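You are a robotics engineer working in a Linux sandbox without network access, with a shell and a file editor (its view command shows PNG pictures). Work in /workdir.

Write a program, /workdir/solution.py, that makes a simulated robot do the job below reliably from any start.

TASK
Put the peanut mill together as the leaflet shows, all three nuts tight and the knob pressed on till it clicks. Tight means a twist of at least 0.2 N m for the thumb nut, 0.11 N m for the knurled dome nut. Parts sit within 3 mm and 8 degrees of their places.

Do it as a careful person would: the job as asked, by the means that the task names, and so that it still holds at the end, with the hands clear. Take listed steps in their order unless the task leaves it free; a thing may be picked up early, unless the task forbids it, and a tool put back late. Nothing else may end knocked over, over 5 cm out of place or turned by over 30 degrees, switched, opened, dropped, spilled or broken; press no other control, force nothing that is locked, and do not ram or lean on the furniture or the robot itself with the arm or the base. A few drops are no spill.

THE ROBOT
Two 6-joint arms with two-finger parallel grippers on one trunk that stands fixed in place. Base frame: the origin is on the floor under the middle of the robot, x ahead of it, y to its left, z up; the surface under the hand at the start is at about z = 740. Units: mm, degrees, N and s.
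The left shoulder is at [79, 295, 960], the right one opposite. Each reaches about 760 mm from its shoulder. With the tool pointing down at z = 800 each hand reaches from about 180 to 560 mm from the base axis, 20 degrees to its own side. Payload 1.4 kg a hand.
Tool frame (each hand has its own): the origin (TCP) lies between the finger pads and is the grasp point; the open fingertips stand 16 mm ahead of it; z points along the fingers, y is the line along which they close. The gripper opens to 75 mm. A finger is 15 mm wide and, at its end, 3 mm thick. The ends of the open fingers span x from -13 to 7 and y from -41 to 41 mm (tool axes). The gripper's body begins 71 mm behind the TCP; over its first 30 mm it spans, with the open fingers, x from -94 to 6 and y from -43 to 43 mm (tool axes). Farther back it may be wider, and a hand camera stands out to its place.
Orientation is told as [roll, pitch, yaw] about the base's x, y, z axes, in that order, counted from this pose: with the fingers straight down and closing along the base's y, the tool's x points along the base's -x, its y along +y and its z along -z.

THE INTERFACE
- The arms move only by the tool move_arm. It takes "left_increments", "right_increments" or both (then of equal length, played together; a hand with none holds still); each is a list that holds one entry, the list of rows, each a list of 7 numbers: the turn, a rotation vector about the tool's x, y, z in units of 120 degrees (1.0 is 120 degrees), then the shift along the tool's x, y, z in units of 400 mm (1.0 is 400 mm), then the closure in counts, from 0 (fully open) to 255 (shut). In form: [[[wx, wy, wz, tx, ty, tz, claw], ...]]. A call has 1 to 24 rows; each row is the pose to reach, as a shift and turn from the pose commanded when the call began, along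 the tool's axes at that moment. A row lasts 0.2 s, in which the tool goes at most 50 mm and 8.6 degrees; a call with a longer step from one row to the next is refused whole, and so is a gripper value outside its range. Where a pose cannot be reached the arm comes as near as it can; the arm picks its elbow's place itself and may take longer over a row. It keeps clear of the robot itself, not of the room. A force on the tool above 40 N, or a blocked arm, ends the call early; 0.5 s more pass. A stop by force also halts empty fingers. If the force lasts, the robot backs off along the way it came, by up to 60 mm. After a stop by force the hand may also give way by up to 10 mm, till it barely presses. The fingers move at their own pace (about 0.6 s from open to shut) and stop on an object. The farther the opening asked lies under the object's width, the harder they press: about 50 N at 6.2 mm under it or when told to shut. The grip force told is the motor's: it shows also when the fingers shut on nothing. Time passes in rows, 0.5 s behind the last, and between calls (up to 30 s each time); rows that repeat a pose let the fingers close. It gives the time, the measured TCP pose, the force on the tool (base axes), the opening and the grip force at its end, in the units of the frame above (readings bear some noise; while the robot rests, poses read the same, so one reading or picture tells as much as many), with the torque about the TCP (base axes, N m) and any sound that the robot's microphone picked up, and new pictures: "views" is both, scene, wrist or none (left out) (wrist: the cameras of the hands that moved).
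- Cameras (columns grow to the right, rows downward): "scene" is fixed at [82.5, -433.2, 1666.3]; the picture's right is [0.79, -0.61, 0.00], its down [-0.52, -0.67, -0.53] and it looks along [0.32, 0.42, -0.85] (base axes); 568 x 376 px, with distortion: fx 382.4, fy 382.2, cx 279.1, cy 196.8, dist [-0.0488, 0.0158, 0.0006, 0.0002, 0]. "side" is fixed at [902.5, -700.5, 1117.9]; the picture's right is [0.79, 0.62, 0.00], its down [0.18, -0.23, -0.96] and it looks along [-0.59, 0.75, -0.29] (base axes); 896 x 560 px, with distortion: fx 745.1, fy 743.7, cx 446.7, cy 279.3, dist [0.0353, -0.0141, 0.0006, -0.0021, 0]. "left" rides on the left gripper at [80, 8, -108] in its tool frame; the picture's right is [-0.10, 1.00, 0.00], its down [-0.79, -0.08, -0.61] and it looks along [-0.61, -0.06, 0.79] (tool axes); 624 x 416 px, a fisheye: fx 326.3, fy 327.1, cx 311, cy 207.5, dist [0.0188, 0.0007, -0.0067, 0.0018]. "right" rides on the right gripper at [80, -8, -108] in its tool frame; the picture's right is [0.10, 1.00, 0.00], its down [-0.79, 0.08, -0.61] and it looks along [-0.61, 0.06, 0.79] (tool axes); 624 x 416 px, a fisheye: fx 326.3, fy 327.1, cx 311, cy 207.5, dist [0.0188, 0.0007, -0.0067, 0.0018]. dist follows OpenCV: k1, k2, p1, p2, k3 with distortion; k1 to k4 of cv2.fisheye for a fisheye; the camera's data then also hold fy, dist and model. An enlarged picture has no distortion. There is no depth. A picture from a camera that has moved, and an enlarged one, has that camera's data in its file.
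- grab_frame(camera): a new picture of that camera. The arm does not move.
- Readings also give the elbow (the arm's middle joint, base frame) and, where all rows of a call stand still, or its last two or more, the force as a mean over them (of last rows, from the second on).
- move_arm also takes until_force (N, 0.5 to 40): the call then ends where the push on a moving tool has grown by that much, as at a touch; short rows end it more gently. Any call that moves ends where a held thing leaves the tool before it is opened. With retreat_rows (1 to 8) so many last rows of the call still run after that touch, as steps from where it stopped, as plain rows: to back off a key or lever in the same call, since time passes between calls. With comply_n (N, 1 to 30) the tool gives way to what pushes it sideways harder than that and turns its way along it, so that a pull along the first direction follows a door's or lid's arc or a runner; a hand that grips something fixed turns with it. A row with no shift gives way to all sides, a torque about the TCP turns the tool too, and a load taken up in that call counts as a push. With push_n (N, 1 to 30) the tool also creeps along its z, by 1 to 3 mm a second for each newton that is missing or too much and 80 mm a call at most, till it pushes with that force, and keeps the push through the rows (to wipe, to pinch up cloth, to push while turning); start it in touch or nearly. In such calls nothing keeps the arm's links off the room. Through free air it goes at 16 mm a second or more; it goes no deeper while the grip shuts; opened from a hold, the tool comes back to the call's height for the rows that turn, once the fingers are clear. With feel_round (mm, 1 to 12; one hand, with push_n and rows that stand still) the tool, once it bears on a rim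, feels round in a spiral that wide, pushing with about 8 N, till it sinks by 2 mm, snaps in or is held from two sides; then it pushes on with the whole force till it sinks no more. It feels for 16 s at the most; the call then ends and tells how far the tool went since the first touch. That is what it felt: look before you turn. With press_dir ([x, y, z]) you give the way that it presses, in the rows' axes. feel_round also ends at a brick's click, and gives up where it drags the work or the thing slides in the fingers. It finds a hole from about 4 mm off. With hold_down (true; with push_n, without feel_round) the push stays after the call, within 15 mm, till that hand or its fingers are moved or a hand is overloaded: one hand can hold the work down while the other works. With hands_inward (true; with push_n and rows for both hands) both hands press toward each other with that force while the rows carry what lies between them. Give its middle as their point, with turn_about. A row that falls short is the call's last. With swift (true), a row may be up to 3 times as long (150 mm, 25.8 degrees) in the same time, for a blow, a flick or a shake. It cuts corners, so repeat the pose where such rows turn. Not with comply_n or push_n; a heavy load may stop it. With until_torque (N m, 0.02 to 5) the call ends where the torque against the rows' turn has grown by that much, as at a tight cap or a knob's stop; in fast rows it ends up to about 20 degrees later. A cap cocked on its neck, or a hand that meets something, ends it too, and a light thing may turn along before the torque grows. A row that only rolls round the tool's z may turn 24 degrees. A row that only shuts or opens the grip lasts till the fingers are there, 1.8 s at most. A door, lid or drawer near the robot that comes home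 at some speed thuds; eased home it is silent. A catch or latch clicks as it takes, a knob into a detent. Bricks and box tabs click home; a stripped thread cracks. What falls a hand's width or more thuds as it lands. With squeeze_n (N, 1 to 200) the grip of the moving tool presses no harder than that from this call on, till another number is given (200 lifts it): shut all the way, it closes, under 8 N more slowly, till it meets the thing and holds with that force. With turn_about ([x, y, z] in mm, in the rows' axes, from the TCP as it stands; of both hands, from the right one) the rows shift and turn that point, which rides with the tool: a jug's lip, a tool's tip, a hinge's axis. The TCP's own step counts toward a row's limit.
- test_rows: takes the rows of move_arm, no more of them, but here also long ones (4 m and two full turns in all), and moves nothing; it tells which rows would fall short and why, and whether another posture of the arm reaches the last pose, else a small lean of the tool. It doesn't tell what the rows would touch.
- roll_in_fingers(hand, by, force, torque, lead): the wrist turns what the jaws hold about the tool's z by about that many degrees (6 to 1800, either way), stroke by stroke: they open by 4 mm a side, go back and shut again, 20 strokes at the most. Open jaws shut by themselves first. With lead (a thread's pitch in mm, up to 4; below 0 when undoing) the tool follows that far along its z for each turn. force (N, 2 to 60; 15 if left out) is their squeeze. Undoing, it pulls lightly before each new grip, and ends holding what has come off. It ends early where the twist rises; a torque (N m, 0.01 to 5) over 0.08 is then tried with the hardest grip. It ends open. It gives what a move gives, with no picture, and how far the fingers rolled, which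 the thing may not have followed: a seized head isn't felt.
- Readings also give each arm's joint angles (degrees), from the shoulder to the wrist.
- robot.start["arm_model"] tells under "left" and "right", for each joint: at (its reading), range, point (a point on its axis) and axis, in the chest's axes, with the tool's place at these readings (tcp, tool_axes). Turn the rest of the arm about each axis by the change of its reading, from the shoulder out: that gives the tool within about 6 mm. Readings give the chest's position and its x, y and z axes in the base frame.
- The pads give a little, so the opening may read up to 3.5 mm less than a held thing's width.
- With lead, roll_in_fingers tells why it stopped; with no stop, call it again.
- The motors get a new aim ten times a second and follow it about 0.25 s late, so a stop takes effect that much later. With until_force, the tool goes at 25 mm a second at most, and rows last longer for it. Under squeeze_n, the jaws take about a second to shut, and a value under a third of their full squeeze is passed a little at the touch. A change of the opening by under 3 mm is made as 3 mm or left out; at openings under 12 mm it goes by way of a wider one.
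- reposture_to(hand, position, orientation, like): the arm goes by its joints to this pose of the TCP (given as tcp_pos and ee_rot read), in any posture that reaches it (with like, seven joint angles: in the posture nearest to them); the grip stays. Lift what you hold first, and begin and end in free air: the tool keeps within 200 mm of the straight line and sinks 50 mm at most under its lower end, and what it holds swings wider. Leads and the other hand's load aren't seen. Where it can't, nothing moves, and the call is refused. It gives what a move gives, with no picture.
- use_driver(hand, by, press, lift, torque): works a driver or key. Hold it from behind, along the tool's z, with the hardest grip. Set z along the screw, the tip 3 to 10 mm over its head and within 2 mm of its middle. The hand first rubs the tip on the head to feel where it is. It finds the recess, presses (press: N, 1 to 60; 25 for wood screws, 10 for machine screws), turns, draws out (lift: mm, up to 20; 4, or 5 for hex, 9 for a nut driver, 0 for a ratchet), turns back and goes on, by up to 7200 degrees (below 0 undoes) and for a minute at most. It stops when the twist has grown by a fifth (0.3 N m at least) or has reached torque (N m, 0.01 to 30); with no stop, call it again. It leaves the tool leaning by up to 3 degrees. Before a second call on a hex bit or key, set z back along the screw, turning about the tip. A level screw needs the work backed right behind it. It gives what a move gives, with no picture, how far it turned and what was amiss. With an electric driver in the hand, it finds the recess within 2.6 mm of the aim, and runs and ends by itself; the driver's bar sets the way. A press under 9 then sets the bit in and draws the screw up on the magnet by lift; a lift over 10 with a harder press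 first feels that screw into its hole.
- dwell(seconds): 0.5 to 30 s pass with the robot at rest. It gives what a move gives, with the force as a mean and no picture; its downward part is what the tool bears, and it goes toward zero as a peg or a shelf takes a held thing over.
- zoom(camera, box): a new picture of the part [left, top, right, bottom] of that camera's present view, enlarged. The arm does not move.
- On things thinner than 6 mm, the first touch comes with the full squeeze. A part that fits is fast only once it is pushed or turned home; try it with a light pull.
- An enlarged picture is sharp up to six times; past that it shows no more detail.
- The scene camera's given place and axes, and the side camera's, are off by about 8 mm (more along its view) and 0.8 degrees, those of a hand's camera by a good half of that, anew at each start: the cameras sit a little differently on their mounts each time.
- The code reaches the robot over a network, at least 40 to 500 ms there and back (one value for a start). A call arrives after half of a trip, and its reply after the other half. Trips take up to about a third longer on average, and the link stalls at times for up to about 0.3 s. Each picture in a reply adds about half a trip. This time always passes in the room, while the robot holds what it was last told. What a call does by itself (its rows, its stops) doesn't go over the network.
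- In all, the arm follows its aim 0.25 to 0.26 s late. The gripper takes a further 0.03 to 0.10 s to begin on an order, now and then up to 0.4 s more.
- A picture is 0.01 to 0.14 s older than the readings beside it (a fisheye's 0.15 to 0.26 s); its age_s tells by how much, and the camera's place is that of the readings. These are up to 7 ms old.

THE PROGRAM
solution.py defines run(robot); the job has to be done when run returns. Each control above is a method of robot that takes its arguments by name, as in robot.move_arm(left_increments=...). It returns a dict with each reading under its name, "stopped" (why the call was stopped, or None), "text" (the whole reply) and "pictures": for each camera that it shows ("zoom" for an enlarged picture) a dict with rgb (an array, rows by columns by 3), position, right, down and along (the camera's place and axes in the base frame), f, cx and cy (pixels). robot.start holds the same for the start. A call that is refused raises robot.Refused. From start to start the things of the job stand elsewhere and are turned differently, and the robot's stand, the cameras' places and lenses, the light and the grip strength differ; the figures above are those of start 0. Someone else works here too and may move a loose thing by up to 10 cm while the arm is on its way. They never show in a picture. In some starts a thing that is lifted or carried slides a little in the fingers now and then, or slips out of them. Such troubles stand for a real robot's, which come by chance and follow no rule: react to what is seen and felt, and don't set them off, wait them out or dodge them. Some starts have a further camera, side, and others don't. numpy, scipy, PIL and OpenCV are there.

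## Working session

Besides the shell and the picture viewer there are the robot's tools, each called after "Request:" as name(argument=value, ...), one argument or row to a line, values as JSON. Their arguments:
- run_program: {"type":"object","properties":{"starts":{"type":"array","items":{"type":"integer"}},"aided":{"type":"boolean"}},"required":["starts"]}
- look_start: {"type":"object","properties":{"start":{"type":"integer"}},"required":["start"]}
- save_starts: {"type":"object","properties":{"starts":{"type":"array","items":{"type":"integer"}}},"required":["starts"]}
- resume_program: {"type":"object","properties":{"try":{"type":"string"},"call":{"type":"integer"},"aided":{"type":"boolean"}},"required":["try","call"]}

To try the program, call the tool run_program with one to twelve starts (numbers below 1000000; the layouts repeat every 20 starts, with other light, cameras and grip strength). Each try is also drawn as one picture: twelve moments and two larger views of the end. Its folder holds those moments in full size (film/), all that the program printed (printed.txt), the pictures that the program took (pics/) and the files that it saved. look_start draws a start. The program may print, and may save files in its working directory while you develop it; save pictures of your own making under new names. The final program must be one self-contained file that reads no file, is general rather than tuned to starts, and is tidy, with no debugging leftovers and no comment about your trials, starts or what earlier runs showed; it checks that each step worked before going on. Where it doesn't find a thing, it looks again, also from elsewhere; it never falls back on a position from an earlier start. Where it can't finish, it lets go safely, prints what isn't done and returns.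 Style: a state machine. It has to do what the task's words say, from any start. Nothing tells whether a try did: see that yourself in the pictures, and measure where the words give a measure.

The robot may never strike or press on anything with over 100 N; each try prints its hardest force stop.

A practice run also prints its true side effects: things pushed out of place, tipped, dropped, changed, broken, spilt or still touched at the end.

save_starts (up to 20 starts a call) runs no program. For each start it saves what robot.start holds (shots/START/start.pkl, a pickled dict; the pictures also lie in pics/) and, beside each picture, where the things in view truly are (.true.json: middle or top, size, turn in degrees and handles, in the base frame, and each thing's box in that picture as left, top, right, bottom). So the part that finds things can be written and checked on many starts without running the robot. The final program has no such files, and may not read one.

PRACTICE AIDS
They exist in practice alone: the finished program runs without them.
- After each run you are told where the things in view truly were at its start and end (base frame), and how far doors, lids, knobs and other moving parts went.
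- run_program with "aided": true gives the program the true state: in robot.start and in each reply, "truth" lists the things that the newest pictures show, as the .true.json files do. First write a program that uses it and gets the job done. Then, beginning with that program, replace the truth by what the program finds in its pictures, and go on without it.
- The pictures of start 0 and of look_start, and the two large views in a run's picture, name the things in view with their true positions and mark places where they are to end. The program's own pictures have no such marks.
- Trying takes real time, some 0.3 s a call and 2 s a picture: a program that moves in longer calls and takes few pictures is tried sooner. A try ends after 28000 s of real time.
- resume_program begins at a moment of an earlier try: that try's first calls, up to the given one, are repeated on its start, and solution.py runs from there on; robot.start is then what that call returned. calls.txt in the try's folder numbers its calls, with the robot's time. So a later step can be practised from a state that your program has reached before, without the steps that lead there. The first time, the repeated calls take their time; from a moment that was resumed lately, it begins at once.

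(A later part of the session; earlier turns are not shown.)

```bash
cd /workdir/dev && wc -l src/*.py *.py
```

```text
   112 src/a_geom.py
   217 src/b_shapes.py
    46 src/c_hand.py
    32 src/c_parts.py
   234 src/d_vision.py
   192 src/e_arm.py
   135 src/f_scene.py
   131 src/g_look.py
   174 src/h_plan.py
   147 src/i_find.py
   238 src/j_work.py
   221 src/k_fasten.py
     4 build.py
    20 dims.py
     5 ed.py
    57 exp.py
    38 kin.py
    14 lay.py
    41 lib.py
    73 mock.py
    10 mont.py
     4 show.py
    42 t1.py
     8 t10.py
    17 t11.py
    10 t12.py
    15 t13.py
    11 t14.py
     3 t15.py
    15 t16.py
    25 t17.py
    15 t18.py
    27 t2.py
    12 t3.py
    21 t4.py
    40 t5.py
    47 t6.py
    33 t7.py
    48 t8.py
    26 t9.py
    76 x_common.py
    17 x_data.py
   112 x_phys.py
    52 x_res.py
    39 x_res2.py
    53 x_seq.py
  2909 total
```

```bash
cd /workdir/dev && cat src/a_geom.py src/b_shapes.py src/c_hand.py src/c_parts.py
```

```text
from dataclasses import dataclass
from functools import cached_property, lru_cache
from itertools import combinations, product

import cv2
import numpy as np
from scipy import ndimage
from scipy.optimize import least_squares
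from scipy.spatial import ConvexHull
from scipy.spatial.distance import cdist
from scipy.spatial.transform import Rotation

# ----------------------------------------------------------------------------
# Geometry. Poses are 4 x 4 matrices in mm; angles are in radians.
# ----------------------------------------------------------------------------

DEG = np.pi / 180
UP = np.array([0.0, 0.0, 1.0])
norm = np.linalg.norm


def unit(v):
    v = np.asarray(v, float)
    return v / (norm(v, axis=-1, keepdims=True) + 1e-12)


def rot(vector):
    return cv2.Rodrigues(np.asarray(vector, float))[0]


def rotvec(R):
    sine = np.array([R[2, 1] - R[1, 2], R[0, 2] - R[2, 0], R[1, 0] - R[0, 1]]) / 2
    angle = np.arctan2(norm(sine), (np.trace(R) - 1) / 2)
    return sine / np.sinc(angle / np.pi) if angle < 3 else Rotation.from_matrix(R).as_rotvec()


def rx(a):
    c, s = np.cos(a), np.sin(a)
    return np.array([[1, 0, 0], [0, c, -s], [0, s, c]])


def ry(a):
    c, s = np.cos(a), np.sin(a)
    return np.array([[c, 0, s], [0, 1, 0], [-s, 0, c]])


def rz(a):
    c, s = np.cos(a), np.sin(a)
    return np.array([[c, -s, 0], [s, c, 0], [0, 0, 1]])


def pose(R=np.eye(3), p=(0, 0, 0)):
    T = np.eye(4)
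    T[:3, :3], T[:3, 3] = R, p
    return T


def inv(T):
    return pose(T[:3, :3].T, -T[:3, :3].T @ T[:3, 3])


def rigid(T):
    """A pose, rid of the rounding errors that long products gather."""
    return pose(rot(rotvec(T[:3, :3])), T[:3, 3])


def apply(T, points):
    return np.asarray(points, float) @ T[:3, :3].T + T[:3, 3]


def shifted(T, shift):
    return pose(T[:3, :3], T[:3, 3] + shift)


def about(point, R):
    """The motion that turns by R about a point."""
    return pose(R, point - R @ point)


def angle_between(a, b):
    return float(np.arccos(np.clip(unit(a) @ unit(b), -1, 1)))


def turn_onto(a, b):
    """The smallest turn that takes direction a to direction b."""
    axis = np.cross(a, b)
    if norm(axis) < 1e-9:
        axis = np.cross(a, [0.6, 0.8, 0.0])
    return rot(unit(axis) * angle_between(a, b))


def wrap(angle, period=2 * np.pi):
    return (angle + period / 2) % period - period / 2


def heading(v):
    return float(np.arctan2(v[1], v[0]))


def gap(A, B):
    """Distance and angle between two poses."""
    cos = (np.trace(A[:3, :3].T @ B[:3, :3]) - 1) / 2
    return norm(A[:3, 3] - B[:3, 3]), float(np.arccos(np.clip(cos, -1, 1)))


def blend(A, B, t):
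    turn = rotvec(A[:3, :3].T @ B[:3, :3])
    return pose(A[:3, :3] @ rot(turn * t), A[:3, 3] + (B[:3, 3] - A[:3, 3]) * t)


def upright(T):
    return pose(turn_onto(T[:3, 2], UP) @ T[:3, :3], T[:3, 3])
# ----------------------------------------------------------------------------
# Shapes: signed distances for clearance checks, outlines for the cameras.
# ----------------------------------------------------------------------------


def circle_edge(centre, radius, pitch):
    a = np.linspace(0, 2 * np.pi, max(12, int(2 * np.pi * radius / pitch)), endpoint=False)
    return centre + radius * np.c_[np.cos(a), np.sin(a), 0 * a], np.c_[-np.sin(a), np.cos(a), 0 * a]


def line_edge(a, b, pitch):
    a, b = np.asarray(a, float), np.asarray(b, float)
    n = max(1, int(norm(b - a) / pitch))
    return a + np.outer((np.arange(n) + 0.5) / n, b - a), np.tile(unit(b - a), (n, 1))


def join_edges(edges):
    return np.vstack([e[0] for e in edges]), np.vstack([e[1] for e in edges])


def extruded(flat, z, z0, z1):
    tall = np.abs(z - (z0 + z1) / 2) - (z1 - z0) / 2
    return np.minimum(np.maximum(flat, tall), 0) + np.hypot(np.maximum(flat, 0), np.maximum(tall, 0))


class Lathe:
    """A turned body. Profile points are (radius, z); a third entry marks one that shows no edge."""

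    CELL, PAD = 0.125, 6.0

    def __init__(self, profile, x=0.0):
        self.x = x
        self.rz = np.array([p[:2] for p in profile], float)
        self.sharp = [p for p in profile if len(p) == 2 and p[0] > 0]
        self.low = np.array([-self.PAD, self.rz[:, 1].min() - self.PAD])
        self.high = self.rz.max(0) + self.PAD
        mask = np.zeros(((self.high - self.low) / self.CELL + 2).astype(int)[::-1], np.uint8)
        through = np.where(self.rz[:, :1] == 0, self.rz - [self.PAD, 0], self.rz)
        cv2.fillPoly(mask, [np.round((through - self.low) / self.CELL).astype(np.int32)], 1)
        outside, inside = ndimage.distance_transform_edt(1 - mask), ndimage.distance_transform_edt(mask)
        self.table = (outside - np.maximum(inside - 1, 0)) * self.CELL

    def distance(self, P):
        r, z = np.hypot(P[..., 0] - self.x, P[..., 1]), P[..., 2]
        rc, zc = np.minimum(r, self.high[0]), np.clip(z, self.low[1], self.high[1])
        near = self.table[((zc - self.low[1]) / self.CELL + 0.5).astype(int),
                          ((rc - self.low[0]) / self.CELL + 0.5).astype(int)]
        return near + np.hypot(r - rc, z - zc)

    def creases(self, pitch):
        return [circle_edge([self.x, 0, z], r, pitch) for r, z in self.sharp]

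    def silhouettes(self, eye, pitch):
        away, bearing = np.hypot(eye[0] - self.x, eye[1]), np.arctan2(eye[1], eye[0] - self.x)
        edges = []
        for (r0, z0), (r1, z1) in zip(self.rz, self.rz[1:]):
            if z1 - z0 < 0.6 * pitch:
                continue
            cos = (r0 + (r1 - r0) * (eye[2] - z0) / (z1 - z0)) / (away + 1e-9)
            for side in (-1, 1) if abs(cos) < 0.95 else ():
                c, s = rz(bearing + side * np.arccos(cos))[:2, 0]
                edges.append(line_edge([self.x + r0 * c, r0 * s, z0], [self.x + r1 * c, r1 * s, z1], pitch))
        return edges


class Slab:
    """A plate from x0 to x1 with rounded corners."""

    def __init__(self, x0, x1, width, corner, z0, z1, y=0.0):
        self.centre, self.corner, self.z = np.array([(x0 + x1) / 2, y]), corner, (z0, z1)
        self.half = np.array([(x1 - x0) / 2, width / 2]) - corner

    def flat_distance(self, P):
        a = np.abs(P[..., 0] - self.centre[0]) - self.half[0]
        b = np.abs(P[..., 1] - self.centre[1]) - self.half[1]
        return np.minimum(np.maximum(a, b), 0) + np.hypot(np.maximum(a, 0), np.maximum(b, 0)) - self.corner

    def distance(self, P):
        return extruded(self.flat_distance(P), P[..., 2], *self.z)

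    def creases(self, pitch):
        signs = np.array([[1, 1], [-1, 1], [-1, -1], [1, -1], [1, 1]])
        edges = []
        for z, k in product(self.z, range(4)):
            here, there = (np.append(self.centre + s * self.half, z) for s in signs[k:k + 2])
            out = rz((k + 1) * np.pi / 2)[:, 0] * self.corner
            if norm(there - here) > pitch:
                edges.append(line_edge(here + out, there + out, 1.5 * pitch))
            if self.corner > pitch:
                points, tangents = circle_edge(here, self.corner, pitch)
                keep = np.all((points - here)[:, :2] * signs[k] > 0, axis=1)
                edges.append((points[keep], tangents[keep]))
        return edges

    def silhouettes(self, eye, pitch):
        return []


class Bore:
    """An upright hole, round or with six flats, that is cut out of a shape."""

    def __init__(self, x, radius, z0, z1, hexagon=False):
        self.x, self.radius, self.z, self.hexagon = x, radius, (z0, z1), hexagon

    def distance(self, P):
        return extruded(np.hypot(P[..., 0] - self.x, P[..., 1]) - self.radius, P[..., 2], self.z[0], self.z[1] + 9)

    def creases(self, pitch):
        if not self.hexagon:
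            return [circle_edge([self.x, 0, z], self.radius, pitch) for z in self.z]
        corners = [rz((k + 0.5) * np.pi / 3)[:, 0] * self.radius + [self.x, 0, self.z[1]] for k in range(7)]
        return [line_edge(a, b, pitch) for a, b in zip(corners, corners[1:])]


class Coil:
    """A round bead that winds about the z axis."""

    def __init__(self, radius, bead, lead, z0, z1):
        self.radius, self.bead, self.lead, self.z = radius, bead, lead, (z0, z1)
        z = np.linspace(z0, z1, 170)
        a = (z - (z0 + z1) / 2) / lead * 2 * np.pi
        self.spine = np.c_[radius * np.cos(a), radius * np.sin(a), z]
        self.tangents = unit(np.gradient(self.spine, axis=0))

    def distance(self, P):
        phase = sum(self.z) / 2 + np.arctan2(P[..., 1], P[..., 0]) * self.lead / (2 * np.pi)
        nearest = np.clip(P[..., 2] - wrap(P[..., 2] - phase, self.lead), *self.z)
        return np.hypot(np.hypot(P[..., 0], P[..., 1]) - self.radius, P[..., 2] - nearest) - self.bead

    def creases(self, pitch):
        return []

    def silhouettes(self, eye, pitch):
        out = unit(np.cross(self.tangents, eye - self.spine)) * self.bead
        return [(self.spine + side * out, self.tangents) for side in (-1, 1)]


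class Hull:
    """A convex body."""

    def __init__(self, corners):
        self.corners = np.array(corners, float)
        self.planes = np.unique(ConvexHull(self.corners).equations.round(5), axis=0)

    def distance(self, P):
        return (P @ self.planes[:, :3].T + self.planes[:, 3]).max(-1)

    def creases(self, pitch):
        return [(self.corners, self.corners)]


class Shape:
    """Several bodies less some bores. The origin lies under the middle; z is up as assembled."""

    def __init__(self, bodies, bores=(), pitch=1.2, clear=False):
        self.bodies, self.bores, self.pitch, self.clear = bodies, bores, pitch, clear
        points, tangents = join_edges([e for b in [*bodies, *bores] for e in b.creases(pitch)])
        exposed = np.abs(self.distance(points)) < 0.3
        self.creases = points[exposed], tangents[exposed]
        self.low, self.high = points.min(0), points.max(0)
        self.middle = (self.low + self.high) / 2
        self.round = all(isinstance(body, (Lathe, Coil)) for body in bodies)
        self.radius = norm(points - self.middle, axis=1).max()

    def distance(self, P):
        d = np.minimum.reduce([b.distance(P) for b in self.bodies])
        for bore in self.bores:
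            d = np.maximum(d, -bore.distance(P))
        return d

    @cached_property
    def balls(self):
        """Balls (x, y, z, radius) that follow the surface."""
        step = 2 * self.pitch
        axes = [np.linspace(a, b, int((b - a) / step) + 2) for a, b in zip(self.low - [3, 3, 0], self.high + [3, 3, 0])]
        points = np.stack(np.meshgrid(*axes), -1).reshape(-1, 3)
        depth = -self.distance(points)
        return np.c_[points, depth][np.abs(depth - 0.3 * step) < 0.6 * step]

    def hides(self, points, eye, margin=-0.15):
        """Which of the points this shape hides from the eye (all in its own frame)."""
        hidden = np.zeros(len(points), bool)
        if self.clear:
            return hidden
        rays = unit(eye - points) + 1e-9
        ends = np.stack([(self.low - 2 - points) / rays, (self.high + 2 - points) / rays])
        t, leave = np.maximum(ends.min(0).max(1), 0.4), ends.max(0).min(1)
        live = np.flatnonzero(t < leave)
        stride = 0.4
        while len(live):
            d = self.distance(points[live] + rays[live] * t[live, None])
            hidden[live] = d < margin
            t[live] += np.maximum(d, stride)
            stride = min(stride * 1.35, 3.0)
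            live = live[~hidden[live] & (t[live] < leave[live])]
        return hidden

    def outline(self, eye):
        """Points and tangents of the edges that an eye sees."""
        points, tangents = join_edges([self.creases] + [e for b in self.bodies for e in b.silhouettes(eye, self.pitch)])
        seen = ~self.hides(points, eye)
        return points[seen], tangents[seen]


class Squashed:
    """A soft shape that is narrowed along its y axis."""

    def __init__(self, shape, ratio):
        self.shape, self.scale = shape, np.array([1, ratio, 1])
        self.middle, self.radius, self.pitch, self.round = shape.middle, shape.radius, shape.pitch, True

    def hides(self, points, eye, margin):
        return self.shape.hides(points / self.scale, eye / self.scale, margin)

    def outline(self, eye):
        points, tangents = self.shape.outline(eye / self.scale)
        return points * self.scale, unit(tangents * self.scale)
# ----------------------------------------------------------------------------
# The gripper, in tool axes.
# ----------------------------------------------------------------------------

# Sections through a finger: z, back edge x, and the inner and outer face's distance from the pad.
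FINGER = [(16, -3.5, 0, 2.7), (2, -17, 0, 5.2), (-12, -31, 0.9, 7.6), (-32, -51, 2.2, 16), (-50, -98, 3, 25), (-66, -98, 3, 34)]
# Edges of a finger that its camera sees: two points (x, distance from the pad, z) and the number of samples.
FINGER_EDGES = [((6.6, 0.6, 15.7), (6.6, 1.9, 15.7), 10), ((6.87, 3.05, 14.12), (7.06, 7.59, -11.83), 20),
                ((7.06, 7.59, -11.83), (7.12, 20.31, -42.29), 30), ((-5.66, 0.05, 13.69), (-16.35, 0.06, 1.99), 8),
                ((-16.35, 0.06, 1.99), (-41.89, 1.81, -25.95), 25)]


def finger_edges(opening):
    edges = []
    for side, (a, b, count) in product((-1, 1), FINGER_EDGES[:5 if opening > 40 else 3]):
        a, b = (np.array([x, side * (opening / 2 + w), z]) for x, w, z in (a, b))
        edges.append(line_edge(a, b, norm(b - a) / (count + 0.5)))
    return join_edges(edges)


@lru_cache(None)
def gripper_shape(opening):
    def section(side, z, back, inner, outer):
        return [(x, side * (opening / 2 + w), z) for x in (back, 7) for w in (inner, outer)]

    hulls = [Hull(section(side, *FINGER[a]) + section(side, *FINGER[b]))
             for side in (-1, 1) for a, b in ((0, 2), (2, 3), (3, 5))]
    hulls.append(Hull(list(product((-101, 8), (-50, 50), (-88, -60)))))
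    hulls.append(Hull(list(product((-73, -15), (-29, 29), (-230, -88)))))
    return Shape(hulls)


@lru_cache(None)
def gripper_balls(opening):
    """Balls (x, y, z, radius) that cover the gripper and its camera."""
    sections = np.array(FINGER[::-1], float)
    balls = []
    for z, side in product([16, 13, 10, 6, 2, *range(-3, -66, -6)], (-1, 1)):
        back, inner, outer = (np.interp(z, sections[:, 0], sections[:, k]) for k in (1, 2, 3))
        for x, w in product(np.linspace(back, 7, int((7 - back) / 5) + 2), np.linspace(inner, outer, int(outer / 7) + 2)):
            if x in (back, 7) or w in (inner, outer):
                balls.append((x, side * (opening / 2 + w), z, 0.03 * (16 - z)))
    balls += [(x, y, -78, 12) for x, y in product(np.linspace(-92, -1, 9), np.linspace(-42, 42, 9))]
    balls += [(-44, 0, z, 35) for z in (-105, -130, -155)]
    balls += [(x, 0, -119, 13) for x in range(0, 80, 10)] + [(87, y, -117, 21) for y in (-8, 8)]
    return np.array(balls, float)
# ----------------------------------------------------------------------------
# The parts.
# ----------------------------------------------------------------------------

SOFT = None
POST_X = 75.0
POSTS = (-POST_X, POST_X)
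PIN_X = 68.3
BOARD = Slab(-110, 110, 280, 12, 0, 9)
POST = [(0, 14), (11, 14, SOFT), (8.2, 19, SOFT), (8.2, 68.5), (7, 70, SOFT), (3.8, 70, SOFT), (3.8, 115, SOFT), (3, 116), (0, 116)]
SHAPES = {
    "stand": Shape([Slab(-100, 100, 110, 14.2, 1, 13.7)] + [Lathe(POST, x) for x in POSTS], [Bore(0, 26.6, 10, 13.7)], 2.0),
    "cup": Shape([Lathe([(0, 0), (26, 0.4), (26, 53.6), (24.1, 53.6), (24, 2, SOFT), (0, 2)])], pitch=2.0, clear=True),
    "deck": Shape([Slab(-89.8, 89.8, 55.6, 12, 0.4, 10.4), Slab(-89.8, 89.8, 55.6, 12, 10.4, 19.8)]
                  + [Lathe([(0, 19), (11.9, 19, SOFT), (11.9, 24), (0, 24)], x) for x in POSTS],
                  [Bore(0, 21, 10, 19.8), Bore(0, 4.5, 0, 10)] + [Bore(x, 4.5, 0, 24) for x in POSTS], 2.0),
    "ring": Shape([Lathe([(14, 0), (20, 0.5), (20, 18.8), (19.1, 20), (14.5, 20), (14, 19, SOFT)])]),
    "shaft": Shape([Lathe([(0, 0), (3.9, 0), (3.9, 10, SOFT), (12.2, 10.5), (5.9, 30, SOFT), (3.95, 30, SOFT), (3.95, 109), (2.95, 109, SOFT), (2.95, 121), (0, 121)])]),
    "auger": Shape([Lathe([(4.4, 0), (7, 0), (7, 30), (4.4, 30)]), Coil(7.6, 2.6, 6.5, 4, 26)], pitch=0.8),
    "seal": Shape([Lathe([(20.8, 0.5), (27.15, 0.5), (27.15, 3.5), (20.8, 3.5)])], pitch=1.6),
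    "hopper": Shape([Lathe([(21, 0), (27, 0), (27, 10, SOFT), (30.1, 26.8, SOFT), (30.1, 50.6), (27.7, 50.6), (28, 26, SOFT)]),
                     Slab(22, 89.2, 25.9, 6.3, 0, 5.1), Slab(-89.2, -22, 25.9, 6.3, 0, 5.1)], [Bore(x, 4.5, 0, 5.1) for x in POSTS], 2.0),
    "nut": Shape([Lathe([(4, 0), (9, 0), (9, 4.8, SOFT), (13.55, 4.8), (13.55, 13.8), (12.6, 15), (4.75, 15)])], pitch=1.0),
    "lid": Shape([Lathe([(4.5, 0), (27, 0), (27, 6.5, SOFT), (30, 6.5), (30, 9.8), (11, 9.8), (11, 24), (4.4, 24)])], pitch=1.6),
    "spacer": Shape([Lathe([(4.4, 0.4), (10.05, 0.4), (10.05, 4.6), (4.4, 4.6)])], pitch=0.8),
    "crank": Shape([Lathe([(0, 0), (10.9, 0), (10.9, 12.1), (0, 12.1)]), Slab(6, 77, 12, 0.5, 0, 5),
                    Lathe([(0, 4), (4, 4, SOFT), (4, 22.6), (0, 22.6)], PIN_X)], [Bore(0, 3.9, 0, 12.1, True)], 1.0),
    "dome": Shape([Lathe([(0, 12), (3.5, 12, SOFT), (3.5, 0), (12.2, 0), (12.2, 11.2), (10.1, 15.2), (5.5, 17.2, SOFT), (0, 18)])], pitch=1.0),
    "knob": Shape([Lathe([(0, 18), (4, 18, SOFT), (4, 0), (10, 0), (13.65, 26, SOFT), (11.1, 34.6), (6, 36.4, SOFT), (0, 37)])], pitch=1.0),
    "left board": Shape([BOARD, Slab(-8, 18, 26, 1, 8, 19, 20), Slab(-74, -50, 60, 1, 8, 18, -85)], pitch=4.0),
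    "right board": Shape([BOARD, Slab(-23.5, -16.5, 26, 1, 8, 18, -105)] + [Slab(x, x + 7.5, 30, 1, 8, 18, -60) for x in (10, 66.5)], pitch=4.0),
}
```

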